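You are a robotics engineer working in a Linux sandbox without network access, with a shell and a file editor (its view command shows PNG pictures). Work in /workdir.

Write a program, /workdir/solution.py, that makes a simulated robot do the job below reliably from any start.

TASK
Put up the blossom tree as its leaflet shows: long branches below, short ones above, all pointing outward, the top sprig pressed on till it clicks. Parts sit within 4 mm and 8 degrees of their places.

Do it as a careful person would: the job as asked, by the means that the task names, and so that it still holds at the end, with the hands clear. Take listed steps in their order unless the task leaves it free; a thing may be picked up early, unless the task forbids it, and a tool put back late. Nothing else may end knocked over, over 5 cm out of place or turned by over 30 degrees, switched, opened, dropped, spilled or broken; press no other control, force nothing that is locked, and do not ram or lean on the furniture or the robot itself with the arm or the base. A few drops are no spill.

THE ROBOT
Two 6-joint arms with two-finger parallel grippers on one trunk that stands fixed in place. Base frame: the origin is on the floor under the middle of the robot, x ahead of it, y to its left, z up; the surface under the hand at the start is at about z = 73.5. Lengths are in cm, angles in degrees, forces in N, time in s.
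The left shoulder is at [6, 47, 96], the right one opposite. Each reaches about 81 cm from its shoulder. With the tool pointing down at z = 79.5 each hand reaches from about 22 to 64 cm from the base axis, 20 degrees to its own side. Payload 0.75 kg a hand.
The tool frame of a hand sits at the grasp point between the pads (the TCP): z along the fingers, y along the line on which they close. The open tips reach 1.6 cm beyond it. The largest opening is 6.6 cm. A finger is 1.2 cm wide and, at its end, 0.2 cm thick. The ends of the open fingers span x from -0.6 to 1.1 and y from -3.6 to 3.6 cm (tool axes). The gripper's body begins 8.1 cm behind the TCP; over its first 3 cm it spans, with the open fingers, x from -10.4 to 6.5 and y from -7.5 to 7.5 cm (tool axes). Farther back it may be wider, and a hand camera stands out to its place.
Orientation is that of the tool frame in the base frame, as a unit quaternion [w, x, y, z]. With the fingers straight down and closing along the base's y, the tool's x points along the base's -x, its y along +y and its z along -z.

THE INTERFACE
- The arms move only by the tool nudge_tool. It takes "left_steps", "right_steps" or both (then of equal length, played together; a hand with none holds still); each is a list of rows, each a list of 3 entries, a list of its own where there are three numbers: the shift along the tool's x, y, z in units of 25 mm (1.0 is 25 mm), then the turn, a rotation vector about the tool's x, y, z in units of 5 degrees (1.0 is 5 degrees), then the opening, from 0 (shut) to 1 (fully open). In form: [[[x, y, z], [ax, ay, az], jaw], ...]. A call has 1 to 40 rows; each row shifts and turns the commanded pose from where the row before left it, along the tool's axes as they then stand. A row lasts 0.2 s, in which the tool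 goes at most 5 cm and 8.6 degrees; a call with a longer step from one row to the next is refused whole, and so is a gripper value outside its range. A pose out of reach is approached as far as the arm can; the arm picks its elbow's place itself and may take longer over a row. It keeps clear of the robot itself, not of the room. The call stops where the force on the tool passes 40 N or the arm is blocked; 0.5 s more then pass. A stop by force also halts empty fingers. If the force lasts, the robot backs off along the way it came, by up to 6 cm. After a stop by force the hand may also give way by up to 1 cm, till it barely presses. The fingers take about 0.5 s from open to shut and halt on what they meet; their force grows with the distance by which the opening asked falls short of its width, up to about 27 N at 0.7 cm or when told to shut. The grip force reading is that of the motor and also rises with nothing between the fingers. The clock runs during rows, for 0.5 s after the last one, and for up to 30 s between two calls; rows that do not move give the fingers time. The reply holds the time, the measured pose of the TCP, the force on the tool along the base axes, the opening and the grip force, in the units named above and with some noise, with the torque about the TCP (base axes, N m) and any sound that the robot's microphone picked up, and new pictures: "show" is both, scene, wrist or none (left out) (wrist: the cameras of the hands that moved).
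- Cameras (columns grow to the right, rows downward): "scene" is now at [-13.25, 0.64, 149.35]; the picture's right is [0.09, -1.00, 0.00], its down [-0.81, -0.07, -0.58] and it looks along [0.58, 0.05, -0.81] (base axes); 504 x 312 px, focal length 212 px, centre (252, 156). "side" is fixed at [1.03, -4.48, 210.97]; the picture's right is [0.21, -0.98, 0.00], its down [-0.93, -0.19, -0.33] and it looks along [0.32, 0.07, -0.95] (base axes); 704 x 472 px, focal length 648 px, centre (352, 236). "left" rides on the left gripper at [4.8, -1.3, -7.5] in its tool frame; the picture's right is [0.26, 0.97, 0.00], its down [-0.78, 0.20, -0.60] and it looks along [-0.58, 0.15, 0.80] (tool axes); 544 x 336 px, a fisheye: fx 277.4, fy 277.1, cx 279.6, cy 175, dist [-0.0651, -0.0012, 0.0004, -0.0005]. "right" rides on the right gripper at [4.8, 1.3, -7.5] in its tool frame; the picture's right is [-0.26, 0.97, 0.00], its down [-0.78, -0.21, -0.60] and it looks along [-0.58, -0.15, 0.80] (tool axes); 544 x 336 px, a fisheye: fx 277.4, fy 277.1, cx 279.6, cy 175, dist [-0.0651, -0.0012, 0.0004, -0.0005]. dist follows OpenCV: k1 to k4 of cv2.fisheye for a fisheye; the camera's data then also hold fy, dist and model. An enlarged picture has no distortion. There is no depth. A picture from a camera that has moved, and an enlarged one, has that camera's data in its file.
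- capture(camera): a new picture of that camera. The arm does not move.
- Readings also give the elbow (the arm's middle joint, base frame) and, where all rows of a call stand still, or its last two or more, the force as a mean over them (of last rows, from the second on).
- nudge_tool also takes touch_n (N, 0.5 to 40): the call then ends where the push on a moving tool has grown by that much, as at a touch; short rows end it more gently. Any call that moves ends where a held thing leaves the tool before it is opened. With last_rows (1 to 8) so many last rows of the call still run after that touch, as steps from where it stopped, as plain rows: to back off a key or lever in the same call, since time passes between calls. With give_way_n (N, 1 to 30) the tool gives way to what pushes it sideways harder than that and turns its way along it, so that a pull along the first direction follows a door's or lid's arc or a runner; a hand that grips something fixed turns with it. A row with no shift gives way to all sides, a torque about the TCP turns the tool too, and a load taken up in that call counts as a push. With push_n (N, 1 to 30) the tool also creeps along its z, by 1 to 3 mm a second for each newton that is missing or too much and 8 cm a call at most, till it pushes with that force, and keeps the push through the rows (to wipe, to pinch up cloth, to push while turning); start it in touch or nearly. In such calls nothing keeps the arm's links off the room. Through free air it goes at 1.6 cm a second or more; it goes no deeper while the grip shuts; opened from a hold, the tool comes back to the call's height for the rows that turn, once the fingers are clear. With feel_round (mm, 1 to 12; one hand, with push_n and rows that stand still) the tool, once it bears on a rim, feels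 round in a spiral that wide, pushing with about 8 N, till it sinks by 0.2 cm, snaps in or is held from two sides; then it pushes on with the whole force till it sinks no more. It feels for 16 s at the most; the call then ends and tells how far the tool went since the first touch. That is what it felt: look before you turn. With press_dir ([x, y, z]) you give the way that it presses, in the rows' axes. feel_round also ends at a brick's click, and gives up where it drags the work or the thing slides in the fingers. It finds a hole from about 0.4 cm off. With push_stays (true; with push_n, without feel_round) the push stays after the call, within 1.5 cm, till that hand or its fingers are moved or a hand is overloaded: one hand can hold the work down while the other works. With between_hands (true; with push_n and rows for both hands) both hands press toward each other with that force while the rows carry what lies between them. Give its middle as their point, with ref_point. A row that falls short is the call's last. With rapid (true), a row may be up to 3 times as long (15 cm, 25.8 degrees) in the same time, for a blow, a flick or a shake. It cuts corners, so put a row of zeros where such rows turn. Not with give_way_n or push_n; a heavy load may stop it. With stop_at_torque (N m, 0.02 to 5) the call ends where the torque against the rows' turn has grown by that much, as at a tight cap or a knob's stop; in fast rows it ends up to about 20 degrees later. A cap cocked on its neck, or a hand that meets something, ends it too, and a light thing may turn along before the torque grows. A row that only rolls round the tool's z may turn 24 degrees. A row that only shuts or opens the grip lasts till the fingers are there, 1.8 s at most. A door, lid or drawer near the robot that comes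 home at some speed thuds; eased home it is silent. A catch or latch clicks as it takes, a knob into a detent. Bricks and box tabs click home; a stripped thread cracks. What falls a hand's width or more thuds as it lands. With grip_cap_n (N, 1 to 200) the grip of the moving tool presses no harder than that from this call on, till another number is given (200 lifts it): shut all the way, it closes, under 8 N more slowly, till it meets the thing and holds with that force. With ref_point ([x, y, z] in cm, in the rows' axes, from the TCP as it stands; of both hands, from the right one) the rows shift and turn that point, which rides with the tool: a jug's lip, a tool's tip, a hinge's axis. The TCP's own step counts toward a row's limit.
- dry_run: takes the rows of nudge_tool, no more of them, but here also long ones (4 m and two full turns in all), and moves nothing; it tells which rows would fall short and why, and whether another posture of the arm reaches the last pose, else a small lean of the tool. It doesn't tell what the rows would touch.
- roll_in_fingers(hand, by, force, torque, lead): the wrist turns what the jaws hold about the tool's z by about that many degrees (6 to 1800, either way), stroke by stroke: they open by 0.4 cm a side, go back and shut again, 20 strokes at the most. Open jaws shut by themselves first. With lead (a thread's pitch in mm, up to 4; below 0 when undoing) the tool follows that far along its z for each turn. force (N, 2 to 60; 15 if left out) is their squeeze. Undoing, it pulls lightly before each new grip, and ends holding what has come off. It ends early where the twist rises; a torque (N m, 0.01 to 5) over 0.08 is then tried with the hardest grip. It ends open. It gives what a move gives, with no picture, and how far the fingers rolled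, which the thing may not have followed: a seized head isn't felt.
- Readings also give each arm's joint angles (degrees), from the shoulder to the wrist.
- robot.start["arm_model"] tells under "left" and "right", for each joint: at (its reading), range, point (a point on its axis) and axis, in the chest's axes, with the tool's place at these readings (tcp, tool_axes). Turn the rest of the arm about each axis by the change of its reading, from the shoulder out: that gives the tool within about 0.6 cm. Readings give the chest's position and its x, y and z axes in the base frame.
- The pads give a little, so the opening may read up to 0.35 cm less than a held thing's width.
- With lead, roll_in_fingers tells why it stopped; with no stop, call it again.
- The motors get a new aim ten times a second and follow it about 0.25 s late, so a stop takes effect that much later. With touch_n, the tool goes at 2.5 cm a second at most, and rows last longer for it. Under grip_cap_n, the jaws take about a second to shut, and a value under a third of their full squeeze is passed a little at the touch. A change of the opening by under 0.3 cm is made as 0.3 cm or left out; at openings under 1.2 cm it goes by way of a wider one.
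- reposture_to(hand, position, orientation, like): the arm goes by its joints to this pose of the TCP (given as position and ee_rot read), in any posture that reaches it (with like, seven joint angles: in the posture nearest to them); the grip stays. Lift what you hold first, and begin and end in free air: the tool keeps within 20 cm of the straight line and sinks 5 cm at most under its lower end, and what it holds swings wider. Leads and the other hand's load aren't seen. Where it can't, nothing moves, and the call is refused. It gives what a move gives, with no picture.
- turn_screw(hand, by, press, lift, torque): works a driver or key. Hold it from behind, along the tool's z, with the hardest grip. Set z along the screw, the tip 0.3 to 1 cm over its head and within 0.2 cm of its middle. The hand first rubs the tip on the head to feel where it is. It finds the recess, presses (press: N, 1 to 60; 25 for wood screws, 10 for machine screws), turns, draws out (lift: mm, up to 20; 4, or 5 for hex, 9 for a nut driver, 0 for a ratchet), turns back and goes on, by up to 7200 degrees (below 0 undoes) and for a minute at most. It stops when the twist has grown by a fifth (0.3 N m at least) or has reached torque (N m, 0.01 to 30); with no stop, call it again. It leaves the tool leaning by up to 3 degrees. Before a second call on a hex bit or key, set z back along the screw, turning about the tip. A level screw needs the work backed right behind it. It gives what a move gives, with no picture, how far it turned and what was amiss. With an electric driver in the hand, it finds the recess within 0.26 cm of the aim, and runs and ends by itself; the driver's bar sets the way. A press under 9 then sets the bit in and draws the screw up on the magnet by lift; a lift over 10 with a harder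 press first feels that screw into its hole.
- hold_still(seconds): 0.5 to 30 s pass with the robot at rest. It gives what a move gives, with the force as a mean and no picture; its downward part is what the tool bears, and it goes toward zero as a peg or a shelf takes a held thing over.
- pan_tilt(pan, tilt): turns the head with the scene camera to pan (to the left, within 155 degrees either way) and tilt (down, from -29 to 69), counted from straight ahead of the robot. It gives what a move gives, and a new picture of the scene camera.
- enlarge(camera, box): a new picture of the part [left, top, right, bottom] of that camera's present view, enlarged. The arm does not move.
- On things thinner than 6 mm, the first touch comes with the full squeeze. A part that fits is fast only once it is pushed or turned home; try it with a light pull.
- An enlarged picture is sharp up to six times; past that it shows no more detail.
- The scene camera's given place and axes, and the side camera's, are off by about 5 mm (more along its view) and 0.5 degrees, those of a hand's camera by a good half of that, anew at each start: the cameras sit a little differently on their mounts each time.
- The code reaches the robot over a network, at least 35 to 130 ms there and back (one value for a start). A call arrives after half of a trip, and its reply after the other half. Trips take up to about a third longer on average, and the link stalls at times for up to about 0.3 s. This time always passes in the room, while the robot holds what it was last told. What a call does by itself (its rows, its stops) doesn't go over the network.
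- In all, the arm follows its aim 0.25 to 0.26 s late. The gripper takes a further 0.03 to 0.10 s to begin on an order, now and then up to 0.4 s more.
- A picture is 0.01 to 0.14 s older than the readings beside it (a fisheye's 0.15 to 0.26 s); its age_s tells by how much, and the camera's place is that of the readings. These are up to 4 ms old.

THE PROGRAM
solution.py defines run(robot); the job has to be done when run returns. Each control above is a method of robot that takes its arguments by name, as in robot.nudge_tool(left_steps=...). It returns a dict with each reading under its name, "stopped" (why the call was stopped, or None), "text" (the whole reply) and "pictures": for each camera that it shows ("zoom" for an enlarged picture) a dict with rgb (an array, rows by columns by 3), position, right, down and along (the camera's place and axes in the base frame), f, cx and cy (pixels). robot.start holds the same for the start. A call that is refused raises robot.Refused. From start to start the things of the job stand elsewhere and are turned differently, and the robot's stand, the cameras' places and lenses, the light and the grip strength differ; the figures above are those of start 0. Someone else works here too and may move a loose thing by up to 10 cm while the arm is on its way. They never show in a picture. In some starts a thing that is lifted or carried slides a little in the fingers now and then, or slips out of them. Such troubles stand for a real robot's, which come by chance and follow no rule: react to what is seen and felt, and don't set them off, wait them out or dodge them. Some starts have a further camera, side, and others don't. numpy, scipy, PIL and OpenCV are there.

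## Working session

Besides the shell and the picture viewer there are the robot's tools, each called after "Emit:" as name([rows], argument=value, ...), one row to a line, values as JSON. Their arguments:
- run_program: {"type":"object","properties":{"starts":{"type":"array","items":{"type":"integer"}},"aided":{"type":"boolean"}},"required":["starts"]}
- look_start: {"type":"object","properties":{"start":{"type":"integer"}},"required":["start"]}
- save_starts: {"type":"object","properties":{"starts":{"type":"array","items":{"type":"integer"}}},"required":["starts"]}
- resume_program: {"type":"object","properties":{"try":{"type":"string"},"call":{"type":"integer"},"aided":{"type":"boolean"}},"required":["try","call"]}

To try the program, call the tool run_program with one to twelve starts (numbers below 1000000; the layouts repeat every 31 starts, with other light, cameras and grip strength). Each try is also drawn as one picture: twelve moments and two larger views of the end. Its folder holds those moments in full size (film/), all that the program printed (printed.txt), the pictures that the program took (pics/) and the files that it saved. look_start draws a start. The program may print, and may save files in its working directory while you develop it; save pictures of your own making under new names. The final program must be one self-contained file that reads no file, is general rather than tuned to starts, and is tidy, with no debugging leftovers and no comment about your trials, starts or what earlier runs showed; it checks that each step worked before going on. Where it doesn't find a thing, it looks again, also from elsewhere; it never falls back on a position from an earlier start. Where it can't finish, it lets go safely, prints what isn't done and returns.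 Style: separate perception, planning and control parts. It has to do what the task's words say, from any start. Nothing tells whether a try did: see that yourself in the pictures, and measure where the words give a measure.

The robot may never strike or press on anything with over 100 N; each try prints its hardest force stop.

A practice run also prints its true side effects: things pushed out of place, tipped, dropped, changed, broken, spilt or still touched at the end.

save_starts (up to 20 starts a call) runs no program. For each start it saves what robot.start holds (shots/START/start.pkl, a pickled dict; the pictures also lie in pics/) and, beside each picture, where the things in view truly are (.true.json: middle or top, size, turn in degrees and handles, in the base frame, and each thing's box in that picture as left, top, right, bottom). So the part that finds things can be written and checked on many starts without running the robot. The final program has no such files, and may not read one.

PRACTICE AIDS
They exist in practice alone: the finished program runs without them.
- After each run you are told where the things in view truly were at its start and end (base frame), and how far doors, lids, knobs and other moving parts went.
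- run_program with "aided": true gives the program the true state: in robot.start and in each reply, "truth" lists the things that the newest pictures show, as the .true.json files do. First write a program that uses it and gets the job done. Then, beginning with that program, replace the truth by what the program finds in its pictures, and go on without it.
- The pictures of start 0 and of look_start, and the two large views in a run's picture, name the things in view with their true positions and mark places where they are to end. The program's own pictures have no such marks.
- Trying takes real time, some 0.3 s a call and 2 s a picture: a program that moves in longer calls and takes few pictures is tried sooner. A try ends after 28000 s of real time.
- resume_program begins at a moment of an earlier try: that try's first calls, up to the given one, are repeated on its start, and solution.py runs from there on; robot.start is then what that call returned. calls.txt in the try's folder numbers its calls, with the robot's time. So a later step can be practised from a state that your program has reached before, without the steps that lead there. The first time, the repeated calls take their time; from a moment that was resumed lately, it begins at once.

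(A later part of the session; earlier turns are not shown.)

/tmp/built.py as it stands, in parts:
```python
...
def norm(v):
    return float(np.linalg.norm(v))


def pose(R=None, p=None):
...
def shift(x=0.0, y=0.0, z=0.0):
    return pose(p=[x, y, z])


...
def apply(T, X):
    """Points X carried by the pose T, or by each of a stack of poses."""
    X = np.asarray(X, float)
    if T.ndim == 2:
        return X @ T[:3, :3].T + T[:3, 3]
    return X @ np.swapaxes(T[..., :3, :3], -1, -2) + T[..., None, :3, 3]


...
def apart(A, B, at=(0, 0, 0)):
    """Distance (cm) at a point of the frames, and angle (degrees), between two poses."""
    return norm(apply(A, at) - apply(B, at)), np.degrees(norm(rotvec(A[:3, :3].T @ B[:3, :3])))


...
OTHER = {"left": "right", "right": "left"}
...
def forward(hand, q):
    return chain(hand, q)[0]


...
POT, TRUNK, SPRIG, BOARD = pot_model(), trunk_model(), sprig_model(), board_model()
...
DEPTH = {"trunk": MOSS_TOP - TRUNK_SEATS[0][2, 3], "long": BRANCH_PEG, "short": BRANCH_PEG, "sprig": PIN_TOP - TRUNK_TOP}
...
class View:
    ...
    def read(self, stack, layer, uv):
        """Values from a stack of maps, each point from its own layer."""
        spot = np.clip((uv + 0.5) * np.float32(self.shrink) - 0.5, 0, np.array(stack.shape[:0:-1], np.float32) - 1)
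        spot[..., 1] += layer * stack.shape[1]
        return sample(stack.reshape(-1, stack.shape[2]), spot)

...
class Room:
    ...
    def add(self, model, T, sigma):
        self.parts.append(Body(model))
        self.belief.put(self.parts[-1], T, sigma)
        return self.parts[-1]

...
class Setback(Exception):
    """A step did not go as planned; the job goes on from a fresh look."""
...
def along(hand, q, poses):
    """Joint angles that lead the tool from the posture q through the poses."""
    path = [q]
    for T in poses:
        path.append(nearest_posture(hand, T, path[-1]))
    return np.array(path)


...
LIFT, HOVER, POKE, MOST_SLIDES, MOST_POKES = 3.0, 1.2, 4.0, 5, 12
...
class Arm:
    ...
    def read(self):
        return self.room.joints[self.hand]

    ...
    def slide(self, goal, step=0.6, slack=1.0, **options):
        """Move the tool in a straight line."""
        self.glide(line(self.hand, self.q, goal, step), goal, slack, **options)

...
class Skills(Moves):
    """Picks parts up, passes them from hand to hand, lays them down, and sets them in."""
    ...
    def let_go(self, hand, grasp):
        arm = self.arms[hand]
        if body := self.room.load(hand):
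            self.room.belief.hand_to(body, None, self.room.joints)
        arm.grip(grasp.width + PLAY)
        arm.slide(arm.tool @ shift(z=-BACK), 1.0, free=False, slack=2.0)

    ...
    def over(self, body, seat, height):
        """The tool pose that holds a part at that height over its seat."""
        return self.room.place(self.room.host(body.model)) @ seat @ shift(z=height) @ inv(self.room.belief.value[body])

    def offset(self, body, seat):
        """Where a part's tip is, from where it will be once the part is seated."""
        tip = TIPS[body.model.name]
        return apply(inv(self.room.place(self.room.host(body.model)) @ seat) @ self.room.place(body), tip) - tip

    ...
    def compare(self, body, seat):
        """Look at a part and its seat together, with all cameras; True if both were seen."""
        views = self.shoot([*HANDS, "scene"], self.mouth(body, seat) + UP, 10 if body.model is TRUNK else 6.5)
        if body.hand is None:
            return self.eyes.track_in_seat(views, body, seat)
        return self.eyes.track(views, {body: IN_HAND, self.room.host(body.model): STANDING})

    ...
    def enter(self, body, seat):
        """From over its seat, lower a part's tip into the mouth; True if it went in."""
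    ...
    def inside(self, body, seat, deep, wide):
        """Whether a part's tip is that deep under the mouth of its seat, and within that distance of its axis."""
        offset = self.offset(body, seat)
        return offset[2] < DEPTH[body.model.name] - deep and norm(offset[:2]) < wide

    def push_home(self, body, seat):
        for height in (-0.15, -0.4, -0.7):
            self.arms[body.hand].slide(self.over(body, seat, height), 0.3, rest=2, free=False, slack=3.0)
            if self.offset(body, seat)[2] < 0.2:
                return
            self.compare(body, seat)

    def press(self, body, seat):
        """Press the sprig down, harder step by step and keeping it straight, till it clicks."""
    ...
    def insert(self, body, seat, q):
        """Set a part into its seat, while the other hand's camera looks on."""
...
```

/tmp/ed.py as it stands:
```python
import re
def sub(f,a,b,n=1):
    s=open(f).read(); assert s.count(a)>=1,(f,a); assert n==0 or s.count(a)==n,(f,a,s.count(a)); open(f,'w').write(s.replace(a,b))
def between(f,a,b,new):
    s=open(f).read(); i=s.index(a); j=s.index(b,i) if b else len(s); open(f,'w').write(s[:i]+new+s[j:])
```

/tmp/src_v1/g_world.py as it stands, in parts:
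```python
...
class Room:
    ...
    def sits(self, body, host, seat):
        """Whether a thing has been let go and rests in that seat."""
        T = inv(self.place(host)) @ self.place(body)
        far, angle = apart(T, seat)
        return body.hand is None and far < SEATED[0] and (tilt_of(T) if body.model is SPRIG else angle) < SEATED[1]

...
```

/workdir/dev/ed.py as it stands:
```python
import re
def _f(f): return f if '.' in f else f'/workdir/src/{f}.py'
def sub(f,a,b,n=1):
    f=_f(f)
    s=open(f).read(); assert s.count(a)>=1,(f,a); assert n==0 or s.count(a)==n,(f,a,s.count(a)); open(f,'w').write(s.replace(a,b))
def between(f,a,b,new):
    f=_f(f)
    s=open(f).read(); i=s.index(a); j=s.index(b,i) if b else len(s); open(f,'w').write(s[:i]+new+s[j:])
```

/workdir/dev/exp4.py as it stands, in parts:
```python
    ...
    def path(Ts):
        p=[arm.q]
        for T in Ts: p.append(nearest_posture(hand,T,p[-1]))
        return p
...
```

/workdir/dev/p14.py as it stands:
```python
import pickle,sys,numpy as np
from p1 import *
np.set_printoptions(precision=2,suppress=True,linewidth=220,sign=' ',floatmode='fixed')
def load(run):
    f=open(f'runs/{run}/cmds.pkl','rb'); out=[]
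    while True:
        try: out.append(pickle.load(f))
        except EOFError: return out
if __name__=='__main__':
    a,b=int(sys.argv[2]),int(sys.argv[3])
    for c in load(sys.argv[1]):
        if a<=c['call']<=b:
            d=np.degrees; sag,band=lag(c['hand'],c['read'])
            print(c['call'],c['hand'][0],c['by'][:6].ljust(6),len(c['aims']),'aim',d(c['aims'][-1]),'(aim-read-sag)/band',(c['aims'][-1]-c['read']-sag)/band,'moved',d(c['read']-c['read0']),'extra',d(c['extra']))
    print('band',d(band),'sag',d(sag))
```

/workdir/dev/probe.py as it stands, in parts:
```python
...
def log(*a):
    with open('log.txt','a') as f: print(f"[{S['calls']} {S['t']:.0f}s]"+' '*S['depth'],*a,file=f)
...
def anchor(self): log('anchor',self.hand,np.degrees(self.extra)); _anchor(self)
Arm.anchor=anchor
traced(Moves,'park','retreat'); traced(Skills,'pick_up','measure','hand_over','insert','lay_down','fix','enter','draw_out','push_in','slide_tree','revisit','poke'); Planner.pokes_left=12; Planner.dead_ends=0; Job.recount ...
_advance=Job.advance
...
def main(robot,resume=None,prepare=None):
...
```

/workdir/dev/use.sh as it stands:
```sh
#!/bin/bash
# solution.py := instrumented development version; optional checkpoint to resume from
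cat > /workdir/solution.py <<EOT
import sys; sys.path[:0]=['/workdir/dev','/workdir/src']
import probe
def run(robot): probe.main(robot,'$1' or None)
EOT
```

```bash
cd /workdir && cat > dev/p17.py <<'E'
import re,sys,glob,collections
from p14 import *
rows=[]
for d in sorted(sum((glob.glob(f'runs/{p}_*/') for p in sys.argv[1:]),[])):
    try: C=load(d.split('/')[1]); L=open(d+'log.txt').read()
    except FileNotFoundError: continue
    for m in re.finditer(r'\[(\d+) \d+s\]\s*anchor (\w+)',L):
        n,h=int(m[1]),m[2]
        a=[c for c in C if c['hand']==h and c['call']<=n]; b=[c for c in C if c['hand']==h and c['call']>n]
        if a and b:
            a,b=a[-1],b[0]; far,ang=apart(forward(h,a['read']),forward(h,b['read0']))
            rows.append([far,ang,np.degrees(np.abs(a['read']-b['read0']).max()),np.degrees(a['read'][2]),np.degrees(a['read'][4]),b['call']-a['call']])
    print(d,len(re.findall('refused',L)),end=' ') if 'refused' in L else 0
R=np.array(rows); print(len(R),np.percentile(R[:,:3],[50,90,100],axis=0)); print(R[np.argsort(-R[:,0])[:8]]); print(R[np.argsort(-R[:,2])[:8]])
E
dev/py dev/p17.py 036 039 040 042 048 049 050 052; grep -h refused runs/0[345]*/log.txt | cut -c1-250 | head
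```

```text
103 [[ 0.09  0.21  0.31]
 [ 0.24  0.42  0.90]
 [ 1.06  0.98  1.60]]
[[  1.06   0.98   0.79  40.61  75.13  34.00]
 [  0.89   0.71   0.95  53.37  43.48  20.00]
 [  0.59   0.35   0.77  54.10  58.70  27.00]
 [  0.51   0.59   0.90  69.27  11.91  15.00]
 [  0.50   0.57   0.42  57.47  76.19  14.00]
 [  0.47   0.28   1.00  26.51  88.62   9.00]
 [  0.36   0.32   0.60  60.01  22.49  14.00]
 [  0.35   0.31   0.44  58.98 -56.58  15.00]]
[[  0.16   0.47   1.60 107.98  -0.81   2.00]
 [  0.10   0.32   1.40  79.21  14.01   2.00]
 [  0.16   0.39   1.40  74.68 -14.80   4.00]
 [  0.23   0.61   1.40 123.98  21.49  10.00]
 [  0.19   0.44   1.10  91.50  -0.89   3.00]
 [  0.47   0.28   1.00  26.51  88.62   9.00]
 [  0.12   0.29   1.00 110.23  16.43   6.00]
 [  0.05   0.15   1.00  89.71   0.50   2.00]]
```

```bash
cd /workdir && cat > /tmp/e.py <<'E'
import sys; sys.path.insert(0,'/workdir/dev')
from ed import sub
sub('k_control','''        for _ in range(4):
            far, angle = apart(self.tool, goal, point)
            if far < tolerance and angle < 10 * tolerance:
                break
''','''        for limit in tolerance + 0.02 * np.arange(7):
            miss = apply(self.tool, point) - apply(goal, point)
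            if norm(miss - 0.4 * (miss @ away) * away) < limit and apart(self.tool, goal)[1] < 10 * limit:
                break
''')
sub('k_control','''        """Make the robot's command agree with ours again, where the arm is; only in free air."""''',
 '''        """Make the robot's command, which drifts a little with each row, agree with ours again where the arm is; only in free air."""''')
sub('m_skills','''        idle = not self.room.load(OTHER[hand])
''','''        idle, self.arms[hand].adrift = not self.room.load(OTHER[hand]), True
''')
sub('m_skills','''    def fix(self, body, seat):
        """Bring a part that has entered its seat home, let go of it, and see that it sits."""
        room, hand = self.room, body.hand
        try:
            self.push_home(body, seat)
            if body.model is SPRIG and self.inside(body, seat, 0.6, 0.4):
                self.press(body, seat)
        finally:
            if self.inside(body, seat, 0.6, 0.8):
                body.sure, body.failures = False, 0
                self.let_go(hand, body.grasp)
        if body.hand:
            raise Setback(f"the {body.model.name} does not go down")
''','''    def part_from(self, body, seat):
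        """Let go of a part that stands in its seat; any other is lifted clear, so that it won't drag the tree along."""
        if not self.inside(body, seat, 0.6, 0.8) and self.inside(body, seat, -0.9, 2.0):
            self.arms[body.hand].slide(self.over(body, seat, DEPTH[body.model.name] + HOVER), 0.3, rest=2, free=False, slack=2.0)
            self.compare(body, seat)
        if self.inside(body, seat, 0.0, 0.8):
            body.sure, body.failures = False, 0
            self.let_go(body.hand, body.grasp)

    def fix(self, body, seat):
        """Bring a held part into its seat and home, let go of it, and see that it sits."""
        room, hand = self.room, body.hand
        try:
            if not self.inside(body, seat, 0.3, 0.8) and not any(self.enter(body, seat) for _ in range(4)):
                raise Setback(f"the {body.model.name} does not go in")
            self.push_home(body, seat)
            if body.model is SPRIG and self.inside(body, seat, 0.6, 0.4):
                self.press(body, seat)
        finally:
            self.part_from(body, seat)
        if body.hand:
            raise Setback(f"the {body.model.name} does not go down")
''')
sub('m_skills','''        if not any(self.enter(body, seat) for _ in range(4)):
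            raise Setback(f"the {body.model.name} does not go in")
        self.fix(body, seat)''','''        self.fix(body, seat)''')
E
dev/py /tmp/e.py; grep -n "DEPTH\b.*=\|TIPS.*=\|^BACK\|BACK.*=.*PLAY\|PLAY.*=" src/*.py | head; sed -n '/def track(/,/def presence/p' src/j_eyes.py
```

```text
src/e_kit.py:81:DEPTH = {"trunk": MOSS_TOP - TRUNK_SEATS[0][2, 3], "long": BRANCH_PEG, "short": BRANCH_PEG, "sprig": PIN_TOP - TRUNK_TOP}
src/e_kit.py:82:TIPS = {"trunk": [0, 0, 0], "long": [0, 0, -BRANCH_PEG], "short": [0, 0, -BRANCH_PEG], "sprig": [0, 0, 0]}
src/i_grasps.py:3:PLAY, BACK = 1.3, 4.5
src/m_skills.py:347:            self.arms[body.hand].slide(self.over(body, seat, DEPTH[body.model.name] + HOVER), 0.3, rest=2, free=False, slack=2.0)
    def track(self, views, doubts):
        """Observe bodies that may each have moved by some doubt, or by much more if need be; True if all were seen."""
        before = self.room.belief
        seen = list(doubts)
        for _ in range(2):
            self.room.belief = before.copy()
            for body, sigma in doubts.items():
                self.room.belief.loosen(body, sigma * (1 if body in seen else 4), body.grasp.point if body.hand else None)
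            seen = self.observe(views, *doubts)
            if len(seen) == len(doubts):
                return True
        return False

    def track_in_seat(self, views, body, seat):
        """Observe a part that has been let go in a seat, where only its height is in doubt; True if it was seen there."""
        host = self.room.host(body.model)
        if not self.track(views, {host: STANDING}):
            return False
        self.room.belief.tie(body, host, seat, IN_SEAT)
        return bool(self.observe(views, body))

    def presence(self, views, body, paint=None):
```

```bash
cd /workdir && cat > /tmp/e.py <<'E'
import sys; sys.path.insert(0,'/workdir/dev')
from ed import sub
sub('m_skills','''        idle, self.arms[hand].adrift = not self.room.load(OTHER[hand]), True
''','''        self.arms[hand].anchor()
        idle = not self.room.load(OTHER[hand])
''')
sub('m_skills','''        if not self.inside(body, seat, 0.6, 0.8) and self.inside(body, seat, -0.9, 2.0):
            self.arms[body.hand].slide(self.over(body, seat, DEPTH[body.model.name] + HOVER), 0.3, rest=2, free=False, slack=2.0)
            self.compare(body, seat)
''','''        arm, rise = self.arms[body.hand], DEPTH[body.model.name] + HOVER - self.offset(body, seat)[2]
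        if rise > 0.2 and not self.inside(body, seat, 0.6, 0.8):
            with suppress(Setback):
                arm.slide(shift(z=rise) @ arm.tool, 0.3, rest=2, free=False, slack=2.0)
            self.compare(body, seat)
''')
sub('m_skills','''        """Let go of a part that stands in its seat; any other is lifted clear, so that it won't drag the tree along."""''',
'''        """Let go of a part that stands in its seat; one that doesn't is lifted clear, so that it won't drag the tree along."""''')
E
dev/py /tmp/e.py; cat dev/t_poke.py | head -30
cat > dev/t_miss.py <<'E'
# every part's first delivery is aimed off its hole, so that the recovery is exercised
import probe
from probe import *
def install(which=lambda body,n: True):
    state=dict(bias=None,done=set(),n=0)
    over,insert,enter=Skills.over,Skills.insert,Skills.enter
    def over_(self,body,seat,h):
        T=over(self,body,seat,h)
        return pose(p=state['bias'])@T if state['bias'] is not None and h<DEPTH[body.model.name]+.5 else T
    def insert_(self,body,seat,q):
        key=(body.model.name,len(self.room.mounted)); a=np.random.uniform(0,6.28)
        state['bias']=None if key in state['done'] or not which(body,len(self.room.mounted)) else np.random.uniform(.33,.45)*(1.8 if body.model is TRUNK else 1)*np.array([np.cos(a),np.sin(a),0]); state['done'].add(key)
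        log('BIAS',state['bias'])
        try: return insert(self,body,seat,q)
        finally: state['bias']=None
    Skills.over,Skills.insert=over_,insert_
E
sed -i "s/traced(Skills,'pick_up',/traced(Skills,'part_from','pick_up',/" dev/probe.py
cat > solution.py <<'E'
import sys; sys.path[:0]=['/workdir/dev','/workdir/src']
import probe, t_miss
def run(robot):
    t_miss.install(); probe.main(robot)
E
```

```text
# pokes every lying part twice before building
import probe
from probe import *
def prepare(J):
    R,P=J.room,J.planner
    J.survey(); J.calibrate(); J.take_stock()
    for k in range(8):
        try:
            lying=sorted([b for b in R.loose() if b.sure and not R.plugged(b)],key=lambda b:(b.model.name!='sprig',R.middle(b)[1]))
            b=lying[(k//2 if k<4 else k)%len(lying)]; before=R.place(b)
            pick=P.best_poke(b,P.scenery(b))
            if not pick.body: log('POKE none'); continue
            J.poke(pick); J.take_stock()
            n=min((x for x in R.loose() if x.model is b.model),key=lambda x:norm(R.middle(x)-apply(pick.end,b.model.shape.middle)))
            m=b.model.shape.middle
            log('POKE',b.model.name,'planned',(apply(pick.end,m)-apply(before,m))[:2].round(1),round(yaw_of(pick.end@inv(before))),'got',(R.middle(n)-apply(before,m))[:2].round(1),round(yaw_of(R.place(n)@inv(before))),n.sure,f'access {P.access(b.model,pick.end,P.scenery(n)):.1f} {P.access(b.model,R.place(n),P.scenery(n)):.1f}')
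        except Setback: J.stand_clear(); J.survey(); J.take_stock()
```

Emit:
run_program(starts=[340,92,76,129])

```text
start 340: the program ran to its end; ended at 1742 s after 1189 calls; force stops 0; side effects: none; picture: runs/056_start340/film.png
truly, at the start (base frame, cm): blue glazed pot middle [59.7, -11.5, 77.1], turned 164.0 degrees; tree trunk middle [43.6, -1.3, 82.7], turned -30.0 degrees; long branch middle [34.0, 13.9, 78.8], turned 90.0 degrees; long branch middle [43.2, 13.9, 78.8], turned 90.0 degrees; long branch middle [57.1, 6.5, 77.1], turned -71.0 degrees; long branch middle [58.3, 27.1, 75.1], turned 147.0 degrees; short branch middle [30.4, -6.7, 75.9], turned 129.0 degrees; short branch middle [34.0, -34.5, 75.8], turned -158.0 degrees; short branch middle [56.2, -38.5, 75.5], turned -27.0 degrees; top sprig middle [38.4, -15.7, 75.5], turned -141.0 degrees; blossom tree work board middle [59.5, -6.0, 75.4], turned -90.0 degrees
truly, at the end (base frame, cm): blue glazed pot middle [56.2, -11.9, 77.1], turned -180.0 degrees; tree trunk middle [56.2, -11.9, 85.0], turned 0.0 degrees; long branch middle [48.7, -4.6, 86.4], turned 135.0 degrees; long branch middle [63.4, -4.5, 87.2], turned 45.0 degrees; long branch middle [63.6, -19.2, 86.6], turned -45.0 degrees; long branch middle [48.8, -19.3, 87.4], turned -135.0 degrees; short branch middle [54.0, -17.5, 91.9], turned -110.0 degrees; short branch middle [62.1, -12.1, 91.5], turned 0.0 degrees; short branch middle [54.3, -6.3, 92.3], turned 110.0 degrees; top sprig middle [56.2, -11.7, 95.8], turned 83.0 degrees
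truly, parts that move: red gift box right front ear turns from 90 (shut) to 0 (open) degrees: -0 at the start, -0 to -0 on the way, -0 at the end; red gift box left front ear turns from 90 (shut) to 0 (open) degrees: -0 at the start, -0 to -0 on the way, -0 at the end; red gift box front wall turns from 90 (shut) to 0 (open) degrees: 0 at the start, 0 to 0 on the way, 0 at the end
Setback: the trunk does not go in.
Setback: the long does not go in.
Setback: the long does not go in.
Setback: the long does not go in.
Setback: the short does not go in.
Setback: the short does not go in.
Setback: the short does not go in.
Setback: the sprig does not go in.
DONE
off 0.00/0.0 0.00/0.0 0.00/0.0 0.00/0.0 0.00/0.0 0.00/0.0 0.00/0.0 0.00/0.0 cpu 222 wall 2004

start 92: the program ran to its end; ended at 1551 s after 1074 calls; force stops 0; side effects: none; picture: runs/056_start92/film.png
truly, at the start (base frame, cm): blue glazed pot middle [59.7, -11.5, 77.1], turned 164.0 degrees; tree trunk middle [43.6, -1.3, 82.7], turned -30.0 degrees; long branch middle [34.0, 13.9, 78.8], turned 90.0 degrees; long branch middle [43.2, 13.9, 78.8], turned 90.0 degrees; long branch middle [57.1, 6.5, 77.1], turned -71.0 degrees; long branch middle [58.3, 27.1, 75.1], turned 147.0 degrees; short branch middle [30.4, -6.7, 75.9], turned 129.0 degrees; short branch middle [34.0, -34.6, 75.8], turned -158.0 degrees; short branch middle [56.2, -38.5, 75.5], turned -27.0 degrees; top sprig middle [38.4, -15.8, 75.5], turned -141.0 degrees; blossom tree work board middle [59.5, -6.0, 75.4], turned -90.0 degrees
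truly, at the end (base frame, cm): blue glazed pot middle [56.3, -12.0, 77.1], turned -180.0 degrees; tree trunk middle [56.3, -12.0, 85.0], turned 1.0 degrees; long branch middle [63.8, -19.2, 86.6], turned -44.0 degrees; long branch middle [63.5, -4.4, 87.2], turned 46.0 degrees; long branch middle [48.8, -4.8, 86.4], turned 136.0 degrees; long branch middle [49.1, -19.5, 87.4], turned -134.0 degrees; short branch middle [62.3, -12.1, 91.5], turned 1.0 degrees; short branch middle [54.1, -17.5, 91.9], turned -109.0 degrees; short branch middle [54.3, -6.3, 92.3], turned 111.0 degrees; top sprig middle [56.3, -11.7, 95.8], turned 79.0 degrees
truly, parts that move: red gift box right front ear turns from 90 (shut) to 0 (open) degrees: -0 at the start, -0 to -0 on the way, -0 at the end; red gift box front wall turns from 90 (shut) to 0 (open) degrees: 0 at the start, 0 to 0 on the way, 0 at the end; red gift box left front ear turns from 90 (shut) to 0 (open) degrees: -0 at the start, -0 to -0 on the way, -0 at the end
Setback: the trunk does not go in.
Setback: the long does not go in.
Setback: the long does not go in.
Setback: the short does not go in.
Setback: the fingers missed the short.
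Setback: the short does not go in.
Setback: the sprig does not go in.
DONE
off 0.00/0.0 0.00/0.0 0.00/0.0 0.00/0.0 0.00/0.0 0.00/0.0 0.00/0.0 0.00/0.0 cpu 220 wall 1763

start 76: the program ran to its end; ended at 1417 s after 1029 calls; force stops 0; side effects: none; picture: runs/056_start76/film.png
truly, at the start (base frame, cm): blue glazed pot middle [50.6, 6.6, 77.1], turned 75.0 degrees; tree trunk middle [34.1, -3.3, 82.7], turned -8.0 degrees; long branch middle [30.9, 21.5, 76.5], turned 77.0 degrees; long branch middle [40.4, 23.8, 78.8], turned 88.0 degrees; long branch middle [49.6, 23.4, 78.8], turned 88.0 degrees; long branch middle [60.6, 30.3, 75.4], turned 42.0 degrees; short branch middle [33.8, -19.2, 76.4], turned 125.0 degrees; short branch middle [39.2, 8.4, 76.4], turned 115.0 degrees; short branch middle [50.2, -36.5, 75.0], turned 17.0 degrees; top sprig middle [52.1, -14.6, 75.5], turned -37.0 degrees; blossom tree work board middle [56.0, 3.2, 75.4], turned -92.0 degrees
truly, at the end (base frame, cm): blue glazed pot middle [50.6, 6.6, 77.1], turned 75.0 degrees; tree trunk middle [50.6, 6.5, 85.0], turned 75.0 degrees; long branch middle [55.8, -2.5, 87.4], turned -60.0 degrees; long branch middle [59.6, 11.8, 86.6], turned 30.0 degrees; long branch middle [45.4, 15.6, 87.2], turned 120.0 degrees; long branch middle [41.6, 1.3, 86.4], turned -150.0 degrees; short branch middle [55.3, 2.9, 91.9], turned -35.0 degrees; short branch middle [52.3, 12.3, 91.5], turned 75.0 degrees; short branch middle [44.6, 6.3, 92.3], turned -175.0 degrees; top sprig middle [50.3, 6.6, 95.8], turned 175.0 degrees
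Setback: the trunk does not go in.
Setback: the long does not go in.
Setback: the long does not go in.
Setback: the long does not go in.
Setback: the short does not go in.
Setback: the short does not go in.
Setback: the short does not go in.
Setback: the sprig does not go in.
DONE
off 0.00/0.0 0.00/0.0 0.00/0.0 0.00/0.0 0.00/0.0 0.00/0.0 0.00/0.0 0.00/0.0 cpu 174 wall 1653

start 129: the program ran to its end; ended at 1589 s after 1130 calls; force stops 0; side effects: none; picture: runs/056_start129/film.png
truly, at the start (base frame, cm): blue glazed pot middle [54.2, -8.7, 77.1], turned -89.0 degrees; tree trunk middle [34.9, -16.2, 82.7], turned 148.0 degrees; long branch middle [34.3, 10.8, 78.8], turned 91.0 degrees; long branch middle [44.3, 8.3, 76.5], turned 87.0 degrees; long branch middle [53.9, 16.9, 75.4], turned -100.0 degrees; long branch middle [61.9, 11.3, 78.8], turned 91.0 degrees; short branch middle [61.2, -29.9, 76.4], turned -6.0 degrees; short branch middle [42.3, -27.5, 75.9], turned -157.0 degrees; short branch middle [40.8, -39.1, 75.9], turned -108.0 degrees; top sprig middle [45.6, -11.6, 75.5], turned -23.0 degrees; blossom tree work board middle [60.2, -8.6, 75.4], turned -89.0 degrees
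truly, at the end (base frame, cm): blue glazed pot middle [54.2, -8.7, 77.1], turned -89.0 degrees; tree trunk middle [54.2, -8.7, 85.0], turned 91.0 degrees; long branch middle [46.6, -1.5, 87.2], turned 136.0 degrees; long branch middle [61.8, -15.9, 87.4], turned -44.0 degrees; long branch middle [47.0, -16.3, 86.4], turned -134.0 degrees; long branch middle [61.4, -1.1, 86.6], turned 46.0 degrees; short branch middle [48.6, -10.7, 92.3], turned -159.0 degrees; short branch middle [54.3, -2.7, 91.5], turned 91.0 degrees; short branch middle [59.8, -10.9, 91.9], turned -19.0 degrees; top sprig middle [54.0, -8.7, 95.8], turned 171.0 degrees
truly, parts that move: red gift box right front ear turns from 90 (shut) to 0 (open) degrees: -0 at the start, -0 to -0 on the way, -0 at the end; red gift box left front ear turns from 90 (shut) to 0 (open) degrees: -0 at the start, -0 to -0 on the way, -0 at the end; red gift box front wall turns from 90 (shut) to 0 (open) degrees: 0 at the start, 0 to 0 on the way, 0 at the end
Setback: the trunk does not go in.
Setback: the long does not go in.
Setback: the long does not go in.
Setback: the long does not go in.
Setback: the short does not go in.
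Setback: the short does not go in.
Setback: the short does not go in.
Setback: the sprig does not go in.
DONE
off 0.00/0.0 0.00/0.0 0.00/0.0 0.00/0.0 0.00/0.0 0.00/0.0 0.00/0.0 0.00/0.0 cpu 189 wall 1840
```

```bash
cd /workdir && for s in 340 92 76 129; do echo == $s; grep -A22 "SETBACK the .* does not go in" runs/056_start$s/log.txt | grep -E "SETBACK|offset|obs s:(po|tr)|slide (part|retr)" | cut -c1-140 | head -34; done | head -120
```

```text
== 340
[171 303s]   SETBACK the trunk does not go in
[172 306s]    slide part_from [0.42 0.13 0.15] 0.5d F [1.4, 1.2, -5.3]
[175 306s]    offset [ 0.47 -0.1   3.46] [-0.6  0.4  0.3] F [1.4, 1.2, -5.3]
[192 325s]  obs s:po 27/33 -> pot 0.06cm 1.7d 
[305 501s]   SETBACK the long does not go in
[306 504s]    slide part_from [-0.27  0.55  0.04] 0.5d F [5.9, -6.6, -7.8]
[309 504s]    offset [-0.33  0.39  2.52] [ 0.  -0.2  0.7] F [5.9, -6.6, -7.8]
[324 522s]  obs s:po 98/117 -> pot 0.11cm 0.2d 
[324 522s]  obs s:tr 93/119 -> trunk 0.10cm 0.1d 
[433 671s]   SETBACK the long does not go in
[434 674s]    slide part_from [0.02 0.37 0.36] 0.5d F [-0.1, 0.9, -4.4]
[437 674s]    offset [-0.12  0.42  2.62] [-0.   0.3 -0.3] F [-0.1, 0.9, -4.4]
[452 694s]  obs s:po 30/38 -> pot 0.06cm 0.3d 
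[452 694s]  obs s:tr 65/80 -> trunk 0.02cm 0.1d 
[549 844s]   SETBACK the long does not go in
[553 848s]    offset [-0.21 -0.29  2.77] [0.3 0.2 0.5] F [-0.4, -1.0, -3.4]
[569 871s]  obs s:po 33/38 -> pot 0.13cm 0.3d 
[569 871s]  obs s:tr 52/68 -> trunk 0.08cm 0.2d 
[731 1126s]   SETBACK the short does not go in
[735 1128s]    offset [ 0.35 -0.31  2.96] [-1.  -0.2  0.3] F [3.1, 4.9, -4.6]
[750 1146s]  obs s:po 14/26 -> pot LOST
[750 1146s]  obs s:po 15/25 -> pot LOST
[750 1146s]  obs s:tr 38/87 -> trunk LOST
[750 1146s]  obs s:tr 61/85 -> trunk 0.05cm 0.1d 
[871 1312s]   SETBACK the short does not go in
[875 1315s]    offset [0.36 0.2  3.05] [-0.1  0.3 -0.3] F [3.1, 4.6, -4.6]
[889 1332s]  obs s:po 86/103 -> pot 0.14cm 0.4d 
[889 1332s]  obs s:tr 76/111 -> trunk 0.04cm 0.1d 
[1015 1515s]   SETBACK the short does not go in
[1019 1517s]    offset [-0.33 -0.27  2.96] [0.4 0.2 0.2] F [1.3, 0.6, -3.5]
[1034 1540s]  obs s:po 6/8 -> pot LOST
[1034 1540s]  obs s:po 7/9 -> pot LOST
[1034 1540s]  obs s:tr 31/74 -> trunk LOST
[1034 1540s]  obs s:tr 49/72 -> trunk 0.13cm 0.2d 
== 92
[158 279s]   SETBACK the trunk does not go in
[159 282s]    slide part_from [0.5  0.01 0.36] 0.6d F [0.0, -0.5, -5.8]
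[162 282s]    offset [-0.73  0.11  3.28] [-0.8  0.6 -0.4] F [0.0, -0.5, -5.8]
[174 301s]  obs s:po 86/99 -> pot 0.23cm 0.3d 
[276 447s]   SETBACK the long does not go in
[277 450s]    slide part_from [-0.1   0.51  0.05] 0.4d F [7.0, -8.3, -6.4]
[280 450s]    offset [-0.24  0.32  2.63] [ 0.4 -0.3 -0.4] F [7.0, -8.3, -6.4]
[293 471s]  obs s:po 90/119 -> pot 0.09cm 0.3d 
[293 471s]  obs s:tr 93/124 -> trunk 0.06cm 0.2d 
[524 794s]   SETBACK the long does not go in
[528 797s]    offset [-0.03  0.27  3.33] [ 0.3  2.1 -1.9] F [-0.6, 0.5, -3.4]
[540 817s]  obs s:po 71/98 -> pot 0.03cm 0.0d 
[540 817s]  obs s:tr 86/117 -> trunk 0.11cm 0.3d 
[660 986s]   SETBACK the short does not go in
[664 988s]    offset [-0.34 -0.02  3.06] [-1.2  0.   0.3] F [2.1, 3.2, -5.3]
[675 1004s]  obs s:po 19/32 -> pot LOST
[675 1004s]  obs s:po 20/33 -> pot LOST
[675 1004s]  obs s:tr 72/98 -> trunk 0.05cm 0.1d 
[920 1341s]   SETBACK the short does not go in
[924 1344s]    offset [-0.35 -0.39  2.88] [ 0.2 -0.2  0.3] F [0.0, 0.6, -4.5]
[935 1361s]  obs s:po 55/75 -> pot 0.09cm 0.1d 
[935 1361s]  obs s:tr 76/108 -> trunk 0.12cm 0.3d 
[1021 1474s]   SETBACK the sprig does not go in
[1025 1476s]    offset [-0.39  0.13  2.12] [ 0.7 -0.4 -0.7] F [-0.1, 0.6, -4.3]
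[1037 1500s]  obs s:po 25/39 -> pot LOST
[1037 1500s]  obs s:po 25/40 -> pot 0.21cm 0.4d 
[1037 1500s]  obs s:tr 65/108 -> trunk 0.02cm 0.1d 
== 76
[131 220s]   SETBACK the trunk does not go in
[135 222s]    offset [-0.6   0.02  3.48] [ 0.3 -0.3 -0.2] F [0.9, -1.1, -6.0]
[146 237s]  obs s:po 128/135 -> pot 0.09cm 0.2d 
[239 346s]   SETBACK the long does not go in
[243 349s]    offset [-0.25 -0.5   2.88] [-0.3  0.4  0.2] F [1.0, -0.4, -3.8]
[254 364s]  obs s:po 42/50 -> pot 0.04cm 0.2d 
[254 364s]  obs s:tr 108/133 -> trunk 0.07cm 0.2d 
[342 474s]   SETBACK the long does not go in
[346 477s]    offset [-0.3  -0.    2.84] [ 0.4 -0.   0.6] F [-0.6, -0.9, -4.3]
[358 492s]  obs s:po 68/84 -> pot 0.01cm 0.1d 
[358 492s]  obs s:tr 105/128 -> trunk 0.03cm 0.1d 
[514 721s]   SETBACK the long does not go in
[518 724s]    offset [-0.21  0.26  2.82] [ 0.1  0.2 -0.4] F [5.0, 3.7, -5.7]
[530 742s]  obs s:po 79/93 -> pot 0.07cm 0.1d 
[530 742s]  obs s:tr 99/126 -> trunk 0.03cm 0.2d 
[615 849s]   SETBACK the short does not go in
[619 852s]    offset [-0.5   0.16  2.86] [-0.3  0.4  0. ] F [0.1, -0.1, -4.5]
[631 870s]  obs s:po 81/94 -> pot 0.05cm 0.1d 
[631 870s]  obs s:tr 93/124 -> trunk 0.07cm 0.2d 
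[733 999s]   SETBACK the short does not go in
[737 1002s]    offset [-0.17 -0.16  3.05] [-0.1 -0.4 -0.3] F [-0.2, -1.1, -4.1]
[750 1026s]  obs s:po 74/87 -> pot 0.03cm 0.1d 
[750 1026s]  obs s:tr 74/98 -> trunk 0.01cm 0.3d 
[873 1199s]   SETBACK the short does not go in
[877 1202s]    offset [ 0.29 -0.38  3.44] [-0.7  0.7  0.4] F [-10.7, 6.6, -3.1]
[888 1220s]  obs s:po 74/88 -> pot 0.02cm 0.1d 
[888 1220s]  obs s:tr 71/94 -> trunk 0.03cm 0.2d 
[976 1347s]   SETBACK the sprig does not go in
[980 1350s]    offset [-0.41  0.15  2.04] [-0.6 -0.3 -0.2] F [0.3, -0.3, -4.1]
[992 1370s]  obs s:po 73/86 -> pot 0.05cm 0.1d 
[992 1370s]  obs s:tr 63/91 -> trunk 0.04cm 0.2d 
== 129
[153 265s]   SETBACK the trunk does not go in
[154 268s]    slide part_from [-0.46 -0.03  0.35] 0.5d F [0.4, 0.5, -5.5]
[157 268s]    offset [-0.42 -0.72  3.34] [ 0.5  0.9 -0.3] F [0.4, 0.5, -5.5]
[169 284s]  obs s:po 115/134 -> pot 0.11cm 0.4d 
[283 447s]   SETBACK the long does not go in
[287 450s]    offset [0.62 0.37 3.4 ] [ 0.7 -0.   0.1] F [-0.9, 2.8, -2.2]
[301 469s]  obs s:po 88/118 -> pot 0.08cm 0.2d 
[301 469s]  obs s:tr 100/133 -> trunk 0.15cm 0.5d 
[432 673s]   SETBACK the long does not go in
[436 676s]    offset [ 0.41 -0.05  2.71] [-0.1  0.6 -0.7] F [-0.4, -0.5, -4.1]
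[450 690s]  obs s:po 82/109 -> pot 0.05cm 0.1d 
[450 690s]  obs s:tr 97/127 -> trunk 0.03cm 0.1d 
[585 873s]   SETBACK the long does not go in
[586 876s]    slide part_from [ 0.21 -0.51 -0.01] 0.4d F [5.7, 3.1, -6.2]
[589 876s]    offset [-0.23  0.35  2.65] [ 0.8 -0.   0. ] F [5.7, 3.1, -6.2]
[602 898s]  obs s:po 62/80 -> pot 0.03cm 0.1d 
[602 898s]  obs s:tr 89/120 -> trunk 0.08cm 0.1d 
[721 1057s]   SETBACK the short does not go in
[725 1060s]    offset [0.27 0.12 2.96] [ 0.3  0.  -0.5] F [0.4, 1.3, -3.4]
[740 1080s]  obs s:po 17/25 -> pot LOST
[740 1080s]  obs s:po 18/25 -> pot LOST
[740 1080s]  obs s:tr 63/83 -> trunk 0.07cm 0.0d 
[828 1192s]   SETBACK the short does not go in
[832 1194s]    offset [0.18 0.37 3.  ] [-0.5 -0.2 -0.1] F [2.1, 0.9, -3.5]
```

```bash
cd /workdir && cat > /tmp/e.py <<'E'
import sys; sys.path.insert(0,'/workdir/dev')
from ed import sub
sub('m_skills','''        arm, rise = self.arms[body.hand], DEPTH[body.model.name] + HOVER - self.offset(body, seat)[2]
        if rise > 0.2 and not''','''        arm, rise = self.arms[body.hand], DEPTH[body.model.name] + HOVER + 0.4 - self.offset(body, seat)[2]
        if rise > 0.6 and not''')
E
dev/py /tmp/e.py; dev/py dev/build.py; dev/py dev/lint.py; cp -r src backup/src_v12; cp solution.py backup/solution_v12.py; dev/use.sh; cat solution.py
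```

```text
/workdir/solution.py 2920 lines
/tmp/built.py 2920 lines
unknown attributes {'SIDES'} longest line 150
import sys; sys.path[:0]=['/workdir/dev','/workdir/src']
import probe
def run(robot): probe.main(robot,'' or None)
```

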